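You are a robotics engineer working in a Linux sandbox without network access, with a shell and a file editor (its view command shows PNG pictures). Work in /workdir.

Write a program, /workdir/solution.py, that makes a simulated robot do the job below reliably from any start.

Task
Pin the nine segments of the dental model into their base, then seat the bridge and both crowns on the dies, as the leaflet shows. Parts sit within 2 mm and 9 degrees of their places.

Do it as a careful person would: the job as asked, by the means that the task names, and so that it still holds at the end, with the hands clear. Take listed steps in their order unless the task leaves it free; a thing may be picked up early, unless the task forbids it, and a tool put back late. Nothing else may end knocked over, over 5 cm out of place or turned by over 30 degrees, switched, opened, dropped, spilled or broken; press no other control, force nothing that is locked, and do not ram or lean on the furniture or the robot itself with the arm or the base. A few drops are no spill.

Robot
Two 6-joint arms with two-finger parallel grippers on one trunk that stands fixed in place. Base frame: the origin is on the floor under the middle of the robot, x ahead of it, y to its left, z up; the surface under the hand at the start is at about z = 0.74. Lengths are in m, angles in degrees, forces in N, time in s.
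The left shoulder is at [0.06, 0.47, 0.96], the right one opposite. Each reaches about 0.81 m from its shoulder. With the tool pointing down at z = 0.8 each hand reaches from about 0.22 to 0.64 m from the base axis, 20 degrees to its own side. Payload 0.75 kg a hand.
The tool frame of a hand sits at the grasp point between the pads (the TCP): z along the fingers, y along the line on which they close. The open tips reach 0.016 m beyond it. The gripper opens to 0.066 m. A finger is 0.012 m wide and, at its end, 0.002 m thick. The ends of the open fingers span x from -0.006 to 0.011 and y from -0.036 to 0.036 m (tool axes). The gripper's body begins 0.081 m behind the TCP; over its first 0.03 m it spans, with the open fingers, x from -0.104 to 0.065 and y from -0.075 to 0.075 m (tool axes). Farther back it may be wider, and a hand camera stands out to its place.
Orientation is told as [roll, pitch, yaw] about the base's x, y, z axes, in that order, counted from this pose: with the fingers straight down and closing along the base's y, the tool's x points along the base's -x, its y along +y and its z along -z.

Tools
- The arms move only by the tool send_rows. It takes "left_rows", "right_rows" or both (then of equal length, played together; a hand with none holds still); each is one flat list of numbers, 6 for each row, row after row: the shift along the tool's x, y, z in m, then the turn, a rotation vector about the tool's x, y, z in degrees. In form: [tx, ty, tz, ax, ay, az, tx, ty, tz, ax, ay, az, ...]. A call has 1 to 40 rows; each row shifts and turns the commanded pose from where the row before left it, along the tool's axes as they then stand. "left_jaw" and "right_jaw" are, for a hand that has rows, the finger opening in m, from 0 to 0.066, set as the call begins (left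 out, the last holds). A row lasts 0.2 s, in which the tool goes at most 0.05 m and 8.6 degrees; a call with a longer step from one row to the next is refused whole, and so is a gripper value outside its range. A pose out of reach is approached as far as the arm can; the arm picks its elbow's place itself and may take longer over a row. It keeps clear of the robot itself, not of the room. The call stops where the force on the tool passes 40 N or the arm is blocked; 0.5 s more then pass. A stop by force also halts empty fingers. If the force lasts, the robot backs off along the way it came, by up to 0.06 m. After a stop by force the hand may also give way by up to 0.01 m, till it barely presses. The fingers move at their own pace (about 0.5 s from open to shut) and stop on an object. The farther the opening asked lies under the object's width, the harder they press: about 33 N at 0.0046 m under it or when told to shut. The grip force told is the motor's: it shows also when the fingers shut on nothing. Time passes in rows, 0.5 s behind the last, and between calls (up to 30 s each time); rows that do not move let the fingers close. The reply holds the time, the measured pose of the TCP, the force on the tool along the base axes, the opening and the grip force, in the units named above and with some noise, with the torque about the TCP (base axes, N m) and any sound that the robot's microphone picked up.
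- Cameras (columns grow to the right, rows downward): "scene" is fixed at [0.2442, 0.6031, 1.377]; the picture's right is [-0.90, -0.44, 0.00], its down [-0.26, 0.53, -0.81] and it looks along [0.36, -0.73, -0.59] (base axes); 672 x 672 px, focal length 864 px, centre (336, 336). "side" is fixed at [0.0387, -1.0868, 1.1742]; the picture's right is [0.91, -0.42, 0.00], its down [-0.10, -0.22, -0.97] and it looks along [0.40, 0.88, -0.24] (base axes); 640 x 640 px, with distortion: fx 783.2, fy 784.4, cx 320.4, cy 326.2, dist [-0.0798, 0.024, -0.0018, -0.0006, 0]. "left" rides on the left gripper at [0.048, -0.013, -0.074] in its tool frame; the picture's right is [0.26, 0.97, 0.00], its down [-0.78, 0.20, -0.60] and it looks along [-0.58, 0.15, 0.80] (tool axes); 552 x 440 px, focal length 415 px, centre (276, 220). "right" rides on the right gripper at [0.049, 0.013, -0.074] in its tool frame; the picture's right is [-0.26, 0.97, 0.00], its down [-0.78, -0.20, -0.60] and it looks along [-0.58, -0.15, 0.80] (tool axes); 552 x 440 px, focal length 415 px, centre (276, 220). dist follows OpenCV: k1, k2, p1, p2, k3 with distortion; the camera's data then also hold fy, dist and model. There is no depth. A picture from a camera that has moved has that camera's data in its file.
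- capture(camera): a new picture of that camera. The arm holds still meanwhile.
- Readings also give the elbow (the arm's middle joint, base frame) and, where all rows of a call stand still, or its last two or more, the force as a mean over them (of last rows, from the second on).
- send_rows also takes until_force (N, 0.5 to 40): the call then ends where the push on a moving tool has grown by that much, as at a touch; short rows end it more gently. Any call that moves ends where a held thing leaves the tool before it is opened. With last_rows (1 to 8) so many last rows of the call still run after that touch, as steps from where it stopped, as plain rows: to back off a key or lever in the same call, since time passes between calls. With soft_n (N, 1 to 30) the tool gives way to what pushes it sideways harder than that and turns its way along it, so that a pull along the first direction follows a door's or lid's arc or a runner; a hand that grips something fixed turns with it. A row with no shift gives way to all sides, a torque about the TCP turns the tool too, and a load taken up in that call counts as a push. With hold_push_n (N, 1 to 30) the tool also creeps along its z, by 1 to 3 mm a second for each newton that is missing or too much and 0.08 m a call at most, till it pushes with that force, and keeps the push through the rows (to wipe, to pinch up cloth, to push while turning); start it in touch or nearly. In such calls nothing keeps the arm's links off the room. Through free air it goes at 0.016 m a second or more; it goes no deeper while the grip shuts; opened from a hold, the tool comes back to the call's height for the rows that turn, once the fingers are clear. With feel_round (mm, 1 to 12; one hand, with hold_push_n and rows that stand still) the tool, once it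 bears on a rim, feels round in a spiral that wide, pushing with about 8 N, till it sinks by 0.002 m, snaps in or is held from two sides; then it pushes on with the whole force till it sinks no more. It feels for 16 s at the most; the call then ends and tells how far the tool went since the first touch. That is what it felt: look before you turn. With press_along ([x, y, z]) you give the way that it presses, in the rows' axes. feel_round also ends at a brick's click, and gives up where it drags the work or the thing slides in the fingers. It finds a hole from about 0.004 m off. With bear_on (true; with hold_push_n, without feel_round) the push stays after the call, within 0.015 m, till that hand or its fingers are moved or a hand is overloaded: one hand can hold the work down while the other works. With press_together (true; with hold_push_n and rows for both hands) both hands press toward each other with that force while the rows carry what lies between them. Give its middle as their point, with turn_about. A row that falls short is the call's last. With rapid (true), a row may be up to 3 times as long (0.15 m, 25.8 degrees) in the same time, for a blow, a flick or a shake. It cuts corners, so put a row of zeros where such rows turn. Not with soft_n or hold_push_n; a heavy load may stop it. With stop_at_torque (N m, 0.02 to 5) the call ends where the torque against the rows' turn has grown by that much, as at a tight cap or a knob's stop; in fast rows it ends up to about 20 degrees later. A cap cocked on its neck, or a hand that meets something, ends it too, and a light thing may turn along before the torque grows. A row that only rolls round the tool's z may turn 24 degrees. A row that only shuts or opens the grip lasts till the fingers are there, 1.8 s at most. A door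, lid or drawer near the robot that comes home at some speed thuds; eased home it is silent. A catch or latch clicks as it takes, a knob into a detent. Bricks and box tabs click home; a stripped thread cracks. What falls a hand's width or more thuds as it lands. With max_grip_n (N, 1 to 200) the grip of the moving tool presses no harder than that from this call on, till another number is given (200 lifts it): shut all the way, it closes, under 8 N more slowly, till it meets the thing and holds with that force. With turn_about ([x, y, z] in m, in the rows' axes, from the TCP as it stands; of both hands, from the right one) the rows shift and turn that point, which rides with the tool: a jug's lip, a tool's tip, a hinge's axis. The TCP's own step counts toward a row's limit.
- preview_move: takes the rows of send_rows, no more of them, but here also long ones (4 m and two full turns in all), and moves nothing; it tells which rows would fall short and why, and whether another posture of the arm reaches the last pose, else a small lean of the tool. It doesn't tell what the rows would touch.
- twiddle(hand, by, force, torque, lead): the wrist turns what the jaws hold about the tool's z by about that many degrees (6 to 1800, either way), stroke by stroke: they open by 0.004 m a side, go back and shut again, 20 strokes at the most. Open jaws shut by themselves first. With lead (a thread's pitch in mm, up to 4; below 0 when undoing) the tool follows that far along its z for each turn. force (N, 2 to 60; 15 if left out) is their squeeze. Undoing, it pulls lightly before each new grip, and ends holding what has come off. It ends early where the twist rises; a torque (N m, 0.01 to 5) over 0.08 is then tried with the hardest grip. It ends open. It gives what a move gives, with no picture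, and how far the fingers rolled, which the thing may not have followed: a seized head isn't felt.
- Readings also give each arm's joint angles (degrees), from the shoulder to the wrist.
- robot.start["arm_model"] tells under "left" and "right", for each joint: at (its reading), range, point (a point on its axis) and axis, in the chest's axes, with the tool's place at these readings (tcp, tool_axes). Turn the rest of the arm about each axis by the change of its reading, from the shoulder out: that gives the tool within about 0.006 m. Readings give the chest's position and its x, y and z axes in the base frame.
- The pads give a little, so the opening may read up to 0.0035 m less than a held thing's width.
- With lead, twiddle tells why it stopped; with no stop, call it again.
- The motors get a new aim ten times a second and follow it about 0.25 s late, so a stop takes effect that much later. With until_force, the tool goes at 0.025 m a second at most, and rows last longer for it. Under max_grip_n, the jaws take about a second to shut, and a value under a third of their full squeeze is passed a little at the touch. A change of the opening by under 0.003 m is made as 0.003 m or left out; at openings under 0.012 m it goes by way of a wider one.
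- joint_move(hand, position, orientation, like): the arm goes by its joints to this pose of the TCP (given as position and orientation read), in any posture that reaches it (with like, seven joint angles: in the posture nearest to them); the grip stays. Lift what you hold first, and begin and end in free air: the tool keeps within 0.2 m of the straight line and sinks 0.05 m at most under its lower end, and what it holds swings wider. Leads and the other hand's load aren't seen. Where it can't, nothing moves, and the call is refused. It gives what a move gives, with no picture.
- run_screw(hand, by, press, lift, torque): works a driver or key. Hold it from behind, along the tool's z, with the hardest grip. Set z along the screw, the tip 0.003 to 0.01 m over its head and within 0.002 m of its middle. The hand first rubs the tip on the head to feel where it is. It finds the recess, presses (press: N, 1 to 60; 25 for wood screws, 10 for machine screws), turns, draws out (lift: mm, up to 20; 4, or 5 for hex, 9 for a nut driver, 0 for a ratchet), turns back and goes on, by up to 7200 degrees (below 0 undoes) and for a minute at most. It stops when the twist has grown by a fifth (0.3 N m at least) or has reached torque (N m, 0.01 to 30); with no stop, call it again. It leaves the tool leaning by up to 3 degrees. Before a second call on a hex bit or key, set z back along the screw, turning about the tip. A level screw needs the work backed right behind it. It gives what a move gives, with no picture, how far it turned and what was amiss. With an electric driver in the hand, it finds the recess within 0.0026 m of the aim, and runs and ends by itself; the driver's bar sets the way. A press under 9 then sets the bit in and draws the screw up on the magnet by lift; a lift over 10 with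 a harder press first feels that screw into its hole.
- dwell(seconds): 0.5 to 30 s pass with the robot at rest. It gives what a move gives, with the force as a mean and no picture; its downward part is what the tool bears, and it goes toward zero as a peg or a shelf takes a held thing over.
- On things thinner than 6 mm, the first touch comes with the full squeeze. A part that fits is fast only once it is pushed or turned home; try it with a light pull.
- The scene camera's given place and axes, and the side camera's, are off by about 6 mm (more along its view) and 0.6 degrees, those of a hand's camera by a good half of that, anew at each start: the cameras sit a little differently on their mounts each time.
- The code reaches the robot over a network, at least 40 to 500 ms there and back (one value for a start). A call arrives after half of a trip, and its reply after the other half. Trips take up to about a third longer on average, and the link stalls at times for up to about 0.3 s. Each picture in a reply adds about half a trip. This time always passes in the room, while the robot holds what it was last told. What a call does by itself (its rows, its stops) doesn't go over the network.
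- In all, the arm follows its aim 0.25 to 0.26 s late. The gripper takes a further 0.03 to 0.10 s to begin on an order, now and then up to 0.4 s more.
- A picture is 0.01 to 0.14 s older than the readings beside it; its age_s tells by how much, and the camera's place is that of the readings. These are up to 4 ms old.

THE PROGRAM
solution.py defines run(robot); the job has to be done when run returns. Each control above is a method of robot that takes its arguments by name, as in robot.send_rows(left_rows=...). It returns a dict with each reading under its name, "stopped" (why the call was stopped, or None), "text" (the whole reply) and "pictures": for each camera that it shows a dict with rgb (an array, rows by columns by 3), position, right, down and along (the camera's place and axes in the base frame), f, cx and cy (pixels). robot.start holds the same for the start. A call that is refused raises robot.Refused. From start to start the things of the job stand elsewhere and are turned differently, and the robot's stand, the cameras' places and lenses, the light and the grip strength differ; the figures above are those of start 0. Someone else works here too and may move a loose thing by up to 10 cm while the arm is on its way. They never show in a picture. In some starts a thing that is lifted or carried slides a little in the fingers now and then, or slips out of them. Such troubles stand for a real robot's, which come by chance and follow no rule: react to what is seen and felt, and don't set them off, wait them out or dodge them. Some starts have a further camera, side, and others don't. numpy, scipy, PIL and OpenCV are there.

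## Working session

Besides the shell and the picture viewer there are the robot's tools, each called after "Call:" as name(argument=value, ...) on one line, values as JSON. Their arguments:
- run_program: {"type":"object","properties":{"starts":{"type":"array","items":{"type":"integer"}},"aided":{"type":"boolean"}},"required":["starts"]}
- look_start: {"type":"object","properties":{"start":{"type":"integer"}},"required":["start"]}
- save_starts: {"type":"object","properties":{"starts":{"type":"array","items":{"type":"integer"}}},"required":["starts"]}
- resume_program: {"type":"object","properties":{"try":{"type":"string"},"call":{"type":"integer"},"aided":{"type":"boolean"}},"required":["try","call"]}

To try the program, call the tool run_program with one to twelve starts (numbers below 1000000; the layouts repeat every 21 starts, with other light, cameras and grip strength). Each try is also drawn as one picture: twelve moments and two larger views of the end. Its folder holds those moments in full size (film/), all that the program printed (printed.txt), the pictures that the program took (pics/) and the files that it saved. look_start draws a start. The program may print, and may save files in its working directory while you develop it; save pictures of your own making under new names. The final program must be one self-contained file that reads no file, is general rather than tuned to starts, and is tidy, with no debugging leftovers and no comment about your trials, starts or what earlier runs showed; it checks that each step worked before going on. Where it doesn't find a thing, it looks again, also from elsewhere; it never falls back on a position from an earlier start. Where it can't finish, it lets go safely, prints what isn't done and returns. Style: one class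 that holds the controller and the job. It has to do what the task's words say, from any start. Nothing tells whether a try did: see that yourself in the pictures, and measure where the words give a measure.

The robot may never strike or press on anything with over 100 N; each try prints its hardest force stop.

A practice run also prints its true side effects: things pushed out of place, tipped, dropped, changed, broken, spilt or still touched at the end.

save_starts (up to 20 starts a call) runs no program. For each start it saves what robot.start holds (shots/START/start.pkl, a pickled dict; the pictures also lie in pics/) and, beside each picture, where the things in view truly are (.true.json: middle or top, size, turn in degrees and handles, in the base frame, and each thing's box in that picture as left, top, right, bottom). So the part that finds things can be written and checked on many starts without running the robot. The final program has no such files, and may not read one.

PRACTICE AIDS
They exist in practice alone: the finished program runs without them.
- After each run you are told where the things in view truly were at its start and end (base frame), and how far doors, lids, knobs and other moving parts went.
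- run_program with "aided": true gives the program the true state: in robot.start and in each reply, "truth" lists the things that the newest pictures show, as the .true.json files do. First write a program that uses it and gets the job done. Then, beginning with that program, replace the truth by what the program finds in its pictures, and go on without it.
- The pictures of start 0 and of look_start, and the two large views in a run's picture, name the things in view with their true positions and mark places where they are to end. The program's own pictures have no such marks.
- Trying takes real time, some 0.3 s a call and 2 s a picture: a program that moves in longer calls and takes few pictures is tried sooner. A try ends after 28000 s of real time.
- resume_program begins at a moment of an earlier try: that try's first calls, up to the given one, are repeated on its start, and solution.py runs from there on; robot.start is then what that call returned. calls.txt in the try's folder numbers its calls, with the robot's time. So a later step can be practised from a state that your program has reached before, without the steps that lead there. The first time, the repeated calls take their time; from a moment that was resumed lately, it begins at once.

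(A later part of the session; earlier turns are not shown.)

View /workdir/tmp/a.png

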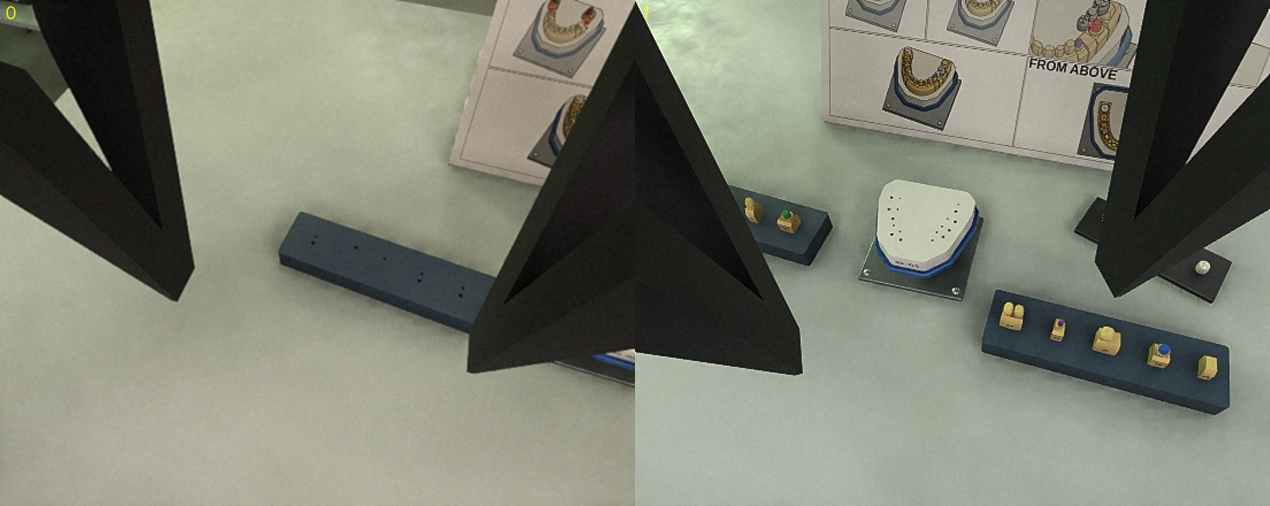

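```bash
cd /workdir && ls && wc -l job.py
```

```text
__pycache__
an1.py
an10.py
an11.py
an12.py
an13.py
an14.py
an15.py
an16.py
an17.py
an2.py
an3.py
an4.py
an5.py
an6.py
an7.py
an8.py
an9.py
core.py
cr.py
cr2.py
crop.py
dev.py
dv.py
ed.py
edge.py
fitb.py
fitbase.py
fitbase2.py
fitc.py
fiterr.py
fitfinger.py
fitp.py
fitparts.py
fitring.py
fitt.py
job.py
kin.py
lg.sh
lib.py
model0.py
pics
plot.py
reach.py
reach2.py
rect.py
refit.py
rp.py
runs
seats.py
sheet.py
shots
sm.py
solution.py
start0
t.py
tfind.py
tfing.py
tmp
top.py
tplan.py
v.py
vis0.py
wrap.py
1386 job.py
```

```bash
cd /workdir && sed -n 1,480p job.py
```

```text
"""Pins the nine segments of a dental model into their base, then seats the bridge and the crowns.

Lengths are in mm and poses are 4 x 4 matrices. One Kalman filter holds the poses of all things together with
the errors of the arms; it is fed by fitting the outlines of solid models to the hand cameras' pictures. While
one hand sets a part, the other watches it from the side.
"""
from itertools import product
from types import SimpleNamespace

import cv2
import numpy as np
from scipy.spatial import ConvexHull
from scipy.spatial.transform import Rotation

# ---------------------------------------------------------------------------------------------------- geometry

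UP = np.array([0., 0., 1.])
DOWN = np.diag([-1., 1., -1.])


def pose(rotation=np.eye(3), place=(0, 0, 0)):
    matrix = np.eye(4)
    matrix[:3, :3], matrix[:3, 3] = rotation, place
    return matrix


def rotation_of(vector):
    return cv2.Rodrigues(np.asarray(vector, float))[0]


def vector_of(rotation):
    return Rotation.from_matrix(rotation).as_rotvec()


def at(x, y, z, yaw=0.):
    """An upright pose, turned by yaw degrees."""
    return pose(rotation_of(UP * np.radians(yaw)), (x, y, z))


def raised(matrix, height):
    return at(0, 0, height) @ matrix


def inverse(matrix):
    return pose(matrix[:3, :3].T, -matrix[:3, :3].T @ matrix[:3, 3])


def put(matrix, points):
    return np.asarray(points) @ matrix[:3, :3].T + matrix[:3, 3]


def step(twist):
    """The pose that a shift and a rotation vector lead to."""
    return pose(rotation_of(twist[3:]), twist[:3])


def gap(start, end):
    """The shift and rotation vector from one pose to another, in the axes of the first."""
    between = inverse(start) @ end
    return np.r_[between[:3, 3], vector_of(between[:3, :3])]


def adjoint(matrix):
    """Carries small twists out of a frame into its parent."""
    rotation = matrix[:3, :3]
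    return np.block([[rotation, np.cross(matrix[:3, 3], rotation.T).T], [np.zeros((3, 3)), rotation]])


def aimed(azimuth, tilt):
    """Tool axes with the fingers leaning from straight down toward the azimuth."""
    return rotation_of([0, 0, np.radians(azimuth)]) @ rotation_of([0, -np.radians(tilt), 0]) @ DOWN


def unit(vectors):
    return vectors / (np.linalg.norm(vectors, axis=-1, keepdims=True) + 1e-12)


def spread(shift, turn):
    """A pose's covariance from its deviations in mm and degrees."""
    return np.diag(np.r_[np.broadcast_to(shift, 3), np.radians(np.broadcast_to(turn, 3))] ** 2)


# -------------------------------------------------------------------------------------------------------- arms

SIDE = {'left': 1, 'right': -1}
OTHER = {'left': 'right', 'right': 'left'}
UPPER_ARM, FOREARM, WRIST = np.hypot(60, 300), 300., 199.7
SAG, FRICTION = np.radians([[0, -1.35, -.4, 0, -.2, 0], [.25, .85, .35, .18, .2, .26]])
DECISIVE = np.radians([.35, .5, .6, .7, .7, .7])
JOINT_RANGE = np.radians([[-170, 170], [-100, 69.5], [4, 175], [-170, 170], [3, 124], [-170, 170]])


def shoulder(hand):
    return np.array([60., 470. * SIDE[hand], 960.])


def forward(hand, joints):
    """The tool's pose, the joints' twists and the elbow's place."""
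    turning, bending = UP * -SIDE[hand], np.array([0., 1., 0.])
    links = ((0, 0, 0), (0, 0, 0), (60, 0, 300), (0, 0, 0), (0, 0, FOREARM), (0, 0, 0))
    rotation, place, axes, places = np.eye(3), shoulder(hand), [], []
    for link, axis, angle in zip(links, (turning, bending, bending, turning, bending, turning), joints):
        place = place + rotation @ link
        axes.append(rotation @ axis)
        places.append(place)
        rotation = rotation @ rotation_of(axis * angle)
    return pose(rotation, place + WRIST * rotation[:, 2]), np.c_[np.cross(places, axes), axes].T, places[2]


def reach_left(hand, tool):
    """How much farther the arm could stretch."""
    return UPPER_ARM + FOREARM - np.linalg.norm(put(tool, -WRIST * UP) - shoulder(hand))


def within_reach(hand, tool, spare):
    """The pose, drawn toward the shoulder till the arm has so much reach to spare."""
    inward = unit((shoulder(hand) - put(tool, -WRIST * UP)) * [1, 1, 0])
    return at(*inward * max(0., spare - reach_left(hand, tool))) @ tool


def solve_arm(hand, tool):
    """The joint angles for a tool pose, elbow up; None out of reach."""
    wrist = put(tool, -WRIST * UP) - shoulder(hand)
    cosine = (wrist @ wrist - UPPER_ARM ** 2 - FOREARM ** 2) / (2 * UPPER_ARM * FOREARM)
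    if abs(cosine) > 0.9995:
        return None
    bend, lean, waist = np.arccos(cosine), np.arctan2(60, 300), np.arctan2(wrist[1], wrist[0])
    upper = (np.arctan2(np.hypot(*wrist[:2]), wrist[2]) - lean
             - np.arctan2(FOREARM * np.sin(bend), UPPER_ARM + FOREARM * cosine))
    rest = (rotation_of(UP * waist) @ rotation_of([0, upper + bend + lean, 0])).T @ tool[:3, :3]
    sign = -SIDE[hand]
    joints = np.array([sign * waist, upper, bend + lean, sign * np.arctan2(rest[1, 2], rest[0, 2]),
                       np.arccos(np.clip(rest[2, 2], -1, 1)), sign * np.arctan2(rest[2, 1], -rest[2, 0])])
    return joints if np.all((joints > JOINT_RANGE[:, 0]) & (joints < JOINT_RANGE[:, 1])) else None


def trail_terms(hand, joints, ways):
    """How the joints' sags and frictions add up to their lag behind the command when they slide these ways."""
    loads = np.ones(6)
    loads[1] = np.linalg.norm((put(forward(hand, joints)[0], -100 * UP) - shoulder(hand))[:2]) / 550
    return loads[:, None] * np.c_[np.eye(6), np.diag(ways)]


def tool_from(position, orientation):
    return pose(Rotation.from_euler('xyz', orientation, degrees=True).as_matrix() @ DOWN, np.array(position) * 1e3)


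def read_joints(reply, hand):
    """The joint angles that agree best with all readings of an arm."""
    joints = np.radians(np.delete(reply[hand + '_joint angles'], 2))
    read = tool_from(reply[hand + '_position'], reply[hand + '_orientation'])
    tool, twists, elbow = forward(hand, joints)
    weights = np.r_[1, 1, 1, np.full(3, np.degrees(1))]
    rows = np.vstack([weights[:, None] * adjoint(inverse(tool)) @ twists, np.degrees(np.eye(6)),
                      (adjoint(at(*-elbow)) @ twists)[:3] * [1, 1, 0, 0, 0, 0]])
    misses = np.r_[weights * gap(tool, read), np.zeros(6), np.array(reply[hand + '_elbow']) * 1e3 - elbow]
    return joints + np.linalg.lstsq(rows, misses, rcond=None)[0]


# ------------------------------------------------------------------------------------------------ solid models

# What sets a colour off from the pale bench, as weights of red, green and blue and of a change either way (gloss).
TINT = {'pale': (0, 0, 0, 0), 'dark': (-1 / 3, -1 / 3, -1 / 3, 0), 'tan': (.5, .5, -1, 0), 'red': (1, -.7, -.3, 0),
        'green': (-.7, .8, -.4, 0), 'blue': (-.6, -.5, .8, 0), 'purple': (.3, -1, .5, 0),
        'gold': (.4, .3, -1, .3), 'silver': (-.08, -.08, -.08, .6), 'white': (0, 0, 0, .35),
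        'glazed': (-.12, -.12, -.12, .7)}


def box(xs, ys, zs):
    return np.array(list(product(xs, ys, zs)), float)


def rings(x, y, levels, oval=1., turn=0., corners=10):
    """Corners of a round body with the given (height, radius) levels."""
    angles = (np.arange(corners) + .5) * 2 * np.pi / corners
    points = [(r * np.cos(a), r * oval * np.sin(a), z) for z, r in levels for a in angles]
    return put(at(x, y, 0, -np.degrees(turn)), points)


def slab(half_outline, levels):
    """Corners of a plate that is symmetric about its x axis, with the given (height, inset) levels."""
    outline = np.vstack([half_outline, np.array(half_outline)[::-1] * [1, -1]])
    normals = unit(np.roll(outline, -1, 0) - outline)[:, ::-1] * [1, -1]
    before = np.roll(normals, 1, 0)
    outward = (normals + before) / (1 + (normals * before).sum(1))[:, None]
    return np.vstack([np.c_[outline - inset * outward, np.full(len(outline), z)] for z, inset in levels])


def model(pieces, spacing=.6):
    """A body made of convex (corners, colour) pieces, with points along all their edges."""
    solids, samples = [], []
    for index, (corners, colour) in enumerate(pieces):
        hull = ConvexHull(corners)
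        centre = corners.mean(0)
        radius = np.linalg.norm(corners - centre, axis=1).max()
        solids.append(SimpleNamespace(planes=np.unique(hull.equations.round(5), axis=0), corners=corners,
                                      centre=centre, radius=radius, tint=TINT[colour]))
        for face, side in product(range(len(hull.simplices)), range(3)):
            normal, next_normal = hull.equations[[face, hull.neighbors[face, side]], :3]
            if face < hull.neighbors[face, side] and normal @ next_normal < .9999:
                start, end = corners[np.delete(hull.simplices[face], side)]
                count = int(np.linalg.norm(end - start) / (spacing * max(1., radius / 25))) + 1
                samples += [np.r_[start + (end - start) * (i + .5) / count, (end - start) / count,
                                  normal, next_normal, index] for i in range(count)]
    points, runs, normals, next_normals, owners = np.split(np.array(samples), [3, 6, 9, 12], axis=1)
    return SimpleNamespace(solids=solids, points=points, runs=runs, normals=normals, next_normals=next_normals,
                           owners=owners[:, 0].astype(int))


def entry(planes, origins, rays):
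    """How far along each ray a convex solid begins; infinite where the ray's line misses it."""
    rates = rays @ planes[:, :3].T + 1e-9
    crossings = -(origins @ planes[:, :3].T + planes[:, 3]) / rates
    near = np.where(rates < 0, crossings, -np.inf).max(-1)
    return np.where(near < np.where(rates > 0, crossings, np.inf).min(-1), near, np.inf)


def covers(shape, points):
    """Which points, in the model's axes, lie over or under its first piece."""
    return np.isfinite(entry(shape.solids[0].planes, points, UP))


def clearance(bodies, points):
    """The least distance (or a little less) from the points to the (pose, model) bodies."""
    return min((put(inverse(place), points) @ solid.planes[:, :3].T + solid.planes[:, 3]).max(1).min()
               for place, shape in bodies for solid in shape.solids)


# A segment's x runs along the arch, its y toward the tongue, and z = 0 is its sole. Its gum is a profile swept
# through (x, y, turn) stations; teeth are (x, y, half length, half width, height, turn); a die has
# (x, y, stump radius, collar radius); the first pin is the thick one.
TOOTH = ((0, .88), (.32, 1.01), (.62, 1.), (.96, .74), (1., .58))
SHOULDER, STUMP_TOP = 15., 20.
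CROSS_PINS = ((0, -3.56), (0, 3.56))
SEGMENTS = {
    'front teeth segment': dict(
        seat=(-23.14, -2.76, -75.61), stand='left stand', slot=(-16.27, 2.81), pins=((-12.28, 3.62), (13.25, 2.42)),
        stations=((-14.9, 6.7, 1.04), (-10.67, 1.08, .68), (-5.56, -2.04, .34), (0, -3.05, 0), (5.44, -2.12, -.3),
                  (10.88, .38, -.62), (16.4, 4.78, -.75)),
        teeth=((-13.15, 4.42, 3.25, 2.63, 7.7, .95), (-7.73, -.61, 4.25, 2.73, 8.4, .55),
               (.35, -2.68, 4.38, 2.7, 8.4, -.03), (7.57, -.97, 3.31, 2.63, 7.7, -.41),
               (13.59, 2.68, 3.88, 3.47, 8.35, -.67))),
    'canine segment': dict(
        seat=(-17.12, 15.62, -142.87), stand='left stand', slot=(30.16, 0), pins=CROSS_PINS,
        stations=((-3.5, 0, .09), (3.5, 0, -.11)), teeth=((0, 0, 3.9, 3.73, 8.4, 0),)),
    'purple die': dict(
        seat=(-10.8, -19.38, -27.36), stand='right stand', slot=(-35.9, 0), pins=CROSS_PINS,
        stations=((-3.63, 0, .08), (3.63, 0, -.07)), die=(0, .14, 1.97, 3.53)),
    'premolar segment': dict(
        seat=(-7.09, 20.92, -156.76), stand='right stand', slot=(-71.38, 0), pins=((-3.51, -.1), (3.45, -.13)),
        stations=((-7.4, 0, .11), (0, -.45, 0), (7.4, 0, -.13)),
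        teeth=((-3.95, -.05, 3.88, 4.62, 7.5, .03), (3.75, -.05, 3.92, 4.62, 7.6, -.05))),
    'bare ridge segment': dict(
        seat=(-3.8, -22.41, -19.94), stand='right stand', slot=(71.19, 0), pins=CROSS_PINS,
        stations=((-3.47, 0, .04), (3.47, 0, -.05))),
    'blue die': dict(
        seat=(5.49, 25.11, -168.21), stand='right stand', slot=(37.76, 0), pins=CROSS_PINS,
        stations=((-5.42, 0, .06), (5.42, 0, -.07)), die=(-.05, .14, 3.42, 5.1)),
    'red die': dict(
        seat=(5.21, -25.02, -12.48), stand='left stand', slot=(-64.4, 0), pins=CROSS_PINS,
        stations=((-5.41, 0, .06), (5.41, 0, -.06)), die=(-.05, .12, 3.42, 5.1)),
    'green die': dict(
        seat=(17.55, 26.8, -175.86), stand='left stand', slot=(64.41, 0), pins=CROSS_PINS,
        stations=((-6.28, 0, .06), (6.28, 0, -.06)), die=(.92, .08, 3.42, 5.1)),
    'back molar segment': dict(
        seat=(18.69, -26.8, -3.93), stand='right stand', slot=(0, 0), pins=((-3.81, .03), (3.96, .03)),
        stations=((-7.8, 0, .08), (0, -.3, 0), (7.9, 0, -.08)), teeth=((-2.35, 0, 5.5, 5.45, 7.15, 0),)),
}
CROWN = ((0, 4.7), (2.8, 5.12), (5.3, 5.05), (7.4, 4.5), (8.15, 3.25))
BRIDGE = ((-8.5, 0, ((0, 3.35), (2.8, 3.62), (5.3, 3.6), (7.4, 3.1), (7.95, 2.1))),
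          (-1., -.3, ((.3, 1.4), (2.2, 2.8), (4.6, 3.55), (6.8, 3.45), (7.5, 2.9))), (8.5, 0, CROWN))


def segment(name, seat, stand, slot, pins, stations, teeth=(), die=None):
    top = 14.9 if teeth else 12.55 if die else 14.
    across, heights = np.array([(-6.77, 0), (6.77, 0), (-6.77, 10.1), (6.77, 10.1), (-4.55, top), (4.55, top)]).T
    sections = [np.c_[x + across * np.sin(a), y + across * np.cos(a), heights] for x, y, a in stations]
    pieces = [(np.vstack(pair), 'tan') for pair in zip(sections, sections[1:])]
    pieces += [(rings(*pins[0], ((0, 1.22), (-7.4, 1.22), (-11, .35))), 'tan'),
               (rings(*pins[1], ((0, .82), (-5.3, .82), (-8.7, .3))), 'tan')]
    for x, y, length, width, height, turn in teeth:
        pieces.append((rings(x, y, [(top + z * height, r * length) for z, r in TOOTH], width / length, turn), 'tan'))
    holds = [(x, y, top + .5) for x, y, *_ in teeth] or [(0, 0, 7.2)]
    if len(teeth) > 2:
        holds.append(np.mean([holds[0], holds[-1]], 0))
    if die:
        x, y, stump, collar = die
        pieces += [(rings(x, y, ((top, .9 * collar), (SHOULDER, collar)), corners=12), 'tan'),
                   (rings(x, y, ((SHOULDER, stump), (STUMP_TOP, .87 * stump)), corners=16), name.split()[0])]
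        holds = [(x, y, SHOULDER + 1.4)]
    return SimpleNamespace(shape=model(pieces), support=stand, slot=at(*slot, 0), seat=at(*seat[:2], 0, seat[2]),
                           hand=stand.split()[0], holds=holds, depth=11., pins=pins, dies=(), give=np.ones(3),
                           feet=np.c_[pins, (-11, -8.7)], free_side=-np.sign(seat[1]) * (len(teeth) < 3))


def stump(die):
    return np.array([*SEGMENTS[die]['die'][:2], SHOULDER])


def stump_place(die):
    return put(at(*SEGMENTS[die]['seat'][:2], 0, SEGMENTS[die]['seat'][2]), stump(die))


def crown(die, colour, slot):
    return SimpleNamespace(shape=model([(rings(0, 0, CROWN, corners=16), colour)]), support='tile', hand='right',
                           slot=at(slot, 0, 0), seat=at(*stump_place(die), SEGMENTS[die]['seat'][2]), dies=(die,),
                           holds=[(0, 0, 2.2)], depth=STUMP_TOP - SHOULDER, pins=(), feet=np.zeros((1, 3)),
                           free_side=-1, give=np.array([.08, .25, .08]))


def bridge():
    dies = ('purple die', 'red die')
    small, big = map(stump_place, dies)
    yaw = np.degrees(np.arctan2(*(big - small)[1::-1]))
    return SimpleNamespace(shape=model([(rings(*piece, corners=16), 'silver') for piece in BRIDGE]), support='tile',
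                           hand='right', slot=at(0, 0, 0, 90), seat=at(*(small + big) / 2, yaw), dies=dies,
                           holds=[(x, 0, 2.2) for x in (-6, 8.5)], depth=STUMP_TOP - SHOULDER, pins=(),
                           feet=np.array([(x, y, 0) for x, y, _ in BRIDGE[::-2]]), free_side=0,
                           give=np.array([.2, .6, .8]))


# The parts in the leaflet's order.
PARTS = {name: segment(name, **sizes) for name, sizes in SEGMENTS.items()}
PARTS.update({'silver bridge': bridge(), 'gold crown': crown('blue die', 'gold', -45),
              'white crown': crown('green die', 'white', 45)})

BENCH = 740.
BLOCK = ((37.6, 32), (28.3, 40.5), (12.6, 40.3), (-24.4, 29.4), (-39.1, 13.8))
RIM = ((41.5, 34.3), (29.9, 44.5), (12.2, 44.3), (-26.7, 33.1), (-43.1, 15.5))
HOLES = [(rings(*put(part.seat, (*pin, 0))[:2], ((-.2, radius), (.03, radius)), corners=12), 'dark')
         for part in PARTS.values() for pin, radius in zip(part.pins, (1.42, 1.02))]
STAND = model([(slab(((90, 22.5), (88.5, 24), (-88.5, 24), (-90, 22.5)), ((0, .5), (-.8, 0), (-22, 0))), 'dark')])
TILE = model([(slab(((64.9, 23.2), (64.2, 23.9), (-64.2, 23.9), (-64.9, 23.2)),
                    ((0, 1.1), (-1, 0), (-4.7, 0), (-6, .6))), 'glazed')])
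BASE = model([(slab(RIM, ((-13.7, 1.15), (-15, 0), (-19.7, .5))), 'blue'),
              (slab(BLOCK, ((0, 0), (-13.7, -.25))), 'pale')] + HOLES)

# What carries the parts: its model, the height of its top, the hand that looks for it, how it may be turned, and
# the weights of red, green and blue by which it stands out.
BLUISH, DARK, ACROSS = (-.5, -.4, .9), TINT['dark'][:3], range(-150, -29, 6)
SUPPORTS = {
    'base': SimpleNamespace(shape=BASE, top=BENCH + 43.7, hand='right', yaws=range(-12, 13, 6), hue=BLUISH),
    'left stand': SimpleNamespace(shape=STAND, top=BENCH + 22, hand='left', yaws=ACROSS, hue=BLUISH),
    'right stand': SimpleNamespace(shape=STAND, top=BENCH + 22, hand='right', yaws=ACROSS, hue=BLUISH),
    'tile': SimpleNamespace(shape=TILE, top=BENCH + 6, hand='right', yaws=ACROSS, hue=DARK),
}
SHAPES = {name: thing.shape for name, thing in {**SUPPORTS, **PARTS}.items()}

# The hand in tool axes; a finger's y counts from its pad. With the tool leaning, NIB is the fingers' lowest spot.
FINGER_ROOT = box((-15.2, 16.25), (3.85, 19.05), (-22,))
FINGERTIP = np.vstack([box((-1.25, 8.7), (0, 1.6), (16.55,)), FINGER_ROOT])
FINGER_BACK = np.vstack([FINGER_ROOT, box((-32, 32), (2, 42), (-81,))])
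FINGERS = {sign: model([(piece * [1, sign, 1], 'dark') for piece in (FINGERTIP, FINGER_BACK)]) for sign in (1, -1)}
PALM = model([(piece, 'dark') for piece in (
    box((-107, -20), (-24, 24), (-135, -81)), box((-32, 32), (-75, 75), (-118, -81)),
    box((-35, 35), (-35, 35), (-240, -118)), box((30, 68), (-32, 32), (-100, -65)))], spacing=4)
NIB = np.array([8.7, 0., 16.55])
PAD_GIVE = 1.6


def fingers(tool, opening):
    return [(tool @ at(0, sign * opening / 2, 0), shape) for sign, shape in FINGERS.items()]


def whole_hand(tool, opening):
    return fingers(tool, opening) + [(tool, PALM)]


def cloud(bodies, every=1):
    return np.vstack([put(place, shape.points[::every]) for place, shape in bodies])


def overlap(bodies, points, margin):
    """How far the (pose, model) bodies must rise to be clear of the points and of the bench."""
    rise = -np.inf
    for place, shape in bodies:
        local = put(inverse(place), points)
        for solid in shape.solids:
            rise = max(rise, BENCH + margin - put(place, solid.corners)[:, 2].min(),
                       -entry(solid.planes - [0, 0, 0, margin], local, place[2, :3]).min(initial=np.inf))
    return rise


def loosened(width):
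    """The least opening that lets go of a width; the jaws reach narrower ones only by way of a wider one."""
    return max(width + 4, 12)


def release_height(tool, width, points):
    """How far over this pose the fingers can let go without touching the points."""
    near = points[np.linalg.norm(points - tool[:3, 3], axis=1) < 60]
    return max(0., *(overlap(fingers(tool, opening), near, .4) for opening in np.linspace(width, loosened(width), 3)))


def pinch(points, tool):
    """Where the pads would meet a part: (middle along y, width, skew of the line between the two in degrees)."""
    x, y, z = put(inverse(tool), points).T
    back = 16.55 - z
    between = (back > 0) & (x > -1.25 - .362 * back) & (x < 8.7 + .196 * back)
    if between.sum() < 6:
        return 0., 0., 90.
    sides = []
    for sign in (1, -1):
        out = (sign * y - .1 * back)[between]
        weights = np.exp((out - out.max()) / .2)
        sides.append(np.r_[weights @ np.c_[x, z][between] / weights.sum(), sign * out.max()])
    width = sides[0][2] - sides[1][2]
    return (sides[0][2] + sides[1][2]) / 2, width, np.degrees(np.arctan2(np.hypot(*(sides[0] - sides[1])[:2]), width))


# ---------------------------------------------------------------------------------------------------- pictures

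def camera_pose(shot):
    left, _, right = np.linalg.svd(np.array([shot['right'], shot['down'], shot['along']]).T)
    return pose(left @ right, np.array(shot['position']) * 1e3)


def project(picture, points):
    """Pixels of points in the camera's axes."""
    return points[..., :2] / np.maximum(points[..., 2:], 1.) * picture.focal + picture.centre


def rays_through(picture, pixels):
    return unit(np.c_[(pixels - picture.centre) / picture.focal, np.ones(len(pixels))])


def colours_at(image, pixels):
    pixels = pixels.astype(np.float32)
    return cv2.remap(image, pixels[..., 0], pixels[..., 1], cv2.INTER_LINEAR, borderMode=cv2.BORDER_REPLICATE)


def in_view(picture, pixels, border=4):
    return np.all((pixels > border) & (pixels < picture.size - 1 - border), axis=-1)


def cast(bodies, origin, rays):
    """For each ray the first (body, piece) that it meets, (-1, -1) for none, and that piece's tint."""
    depths, hits, tints = np.full(len(rays), np.inf), np.full((len(rays), 2), -1), np.zeros((len(rays), 4))
    for number, (place, shape) in enumerate(bodies):
        start, directions = put(inverse(place), origin), rays @ place[:3, :3]
        for index, solid in enumerate(shape.solids):
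            toward = solid.centre - start
            near = np.flatnonzero(toward @ toward - np.maximum(directions @ toward, 0) ** 2 < solid.radius ** 2)
            if len(near):
                found = entry(solid.planes, start, directions[near])
                first = (found > 0) & (found < depths[near])
                depths[near[first]], hits[near[first]], tints[near[first]] = found[first], (number, index), solid.tint
    return hits, tints


def agreement(changes, tints):
    """How far changes of colour go the expected ways."""
    return (changes * tints[..., :3]).sum(-1) + np.abs(changes).mean(-1) * np.abs(tints[..., 3])


def find_edges(picture, pixels, normals, tints, reach):
    """How far along each normal the colour changes most steeply in the expected way, and whether it does at all."""
    steps = np.arange(-reach - 2, reach + 2.1, .5)
    colours = colours_at(picture.image, pixels[:, None] + normals[:, None] * steps[:, None])
    inner, outer = (colours[:, :-4] + colours[:, 1:-3]) / 2, (colours[:, 3:-1] + colours[:, 4:]) / 2
    # Ratios of colours hold in light and shade alike.
    gates = np.clip(agreement(np.log((inner + 10) / (outer + 10)), tints[:, None]) / .08, 0, 1)
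    scores = np.linalg.norm(inner - outer, axis=2) * gates / np.minimum(5 + (inner + outer).mean(2) / 25, 11)
    # A glossy thing has glints within, so its outermost edge counts.
    peaks = np.pad((scores[:, 1:-1] >= scores[:, :-2]) & (scores[:, 1:-1] > scores[:, 2:]), ((0, 0), (1, 1)))
    clear = np.tanh(scores / 2.5) ** 2 * peaks
    outermost = clear * np.cumprod(1 - .8 * clear[:, ::-1], 1)[:, ::-1] / (1 - .8 * clear)
    merits = np.where(tints[:, 3:] != 0, outermost, scores) * np.exp(-.5 * (steps[2:-2] / (reach + 1)) ** 2)
    best = np.clip(merits.argmax(1), 1, scores.shape[1] - 2)
    before, peak, after = (scores[np.arange(len(best)), best + i] for i in (-1, 0, 1))
    between = np.clip(.5 * (before - after) / np.minimum(before - 2 * peak + after, -1e-6), -1, 1)
    return steps[best + 2] + .5 * between, peak > 1


# ----------------------------------------------------------------------------------------------------- the job

FRAMES = [hand + kind for hand in SIDE for kind in ('', ' joints', ' camera')] + list(SHAPES)
SLOT = {name: slice(6 * i, 6 * i + 6) for i, name in enumerate(FRAMES)}
SWAY, IN_SLOT, IN_SEAT = spread(1., .3), spread((.2, .2, .1), (.5, .5, 1)), spread(.2, .7)
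CRUISE, BASE_FOOT, FAR_EDGE = BENCH + 88, 70., 600.
```

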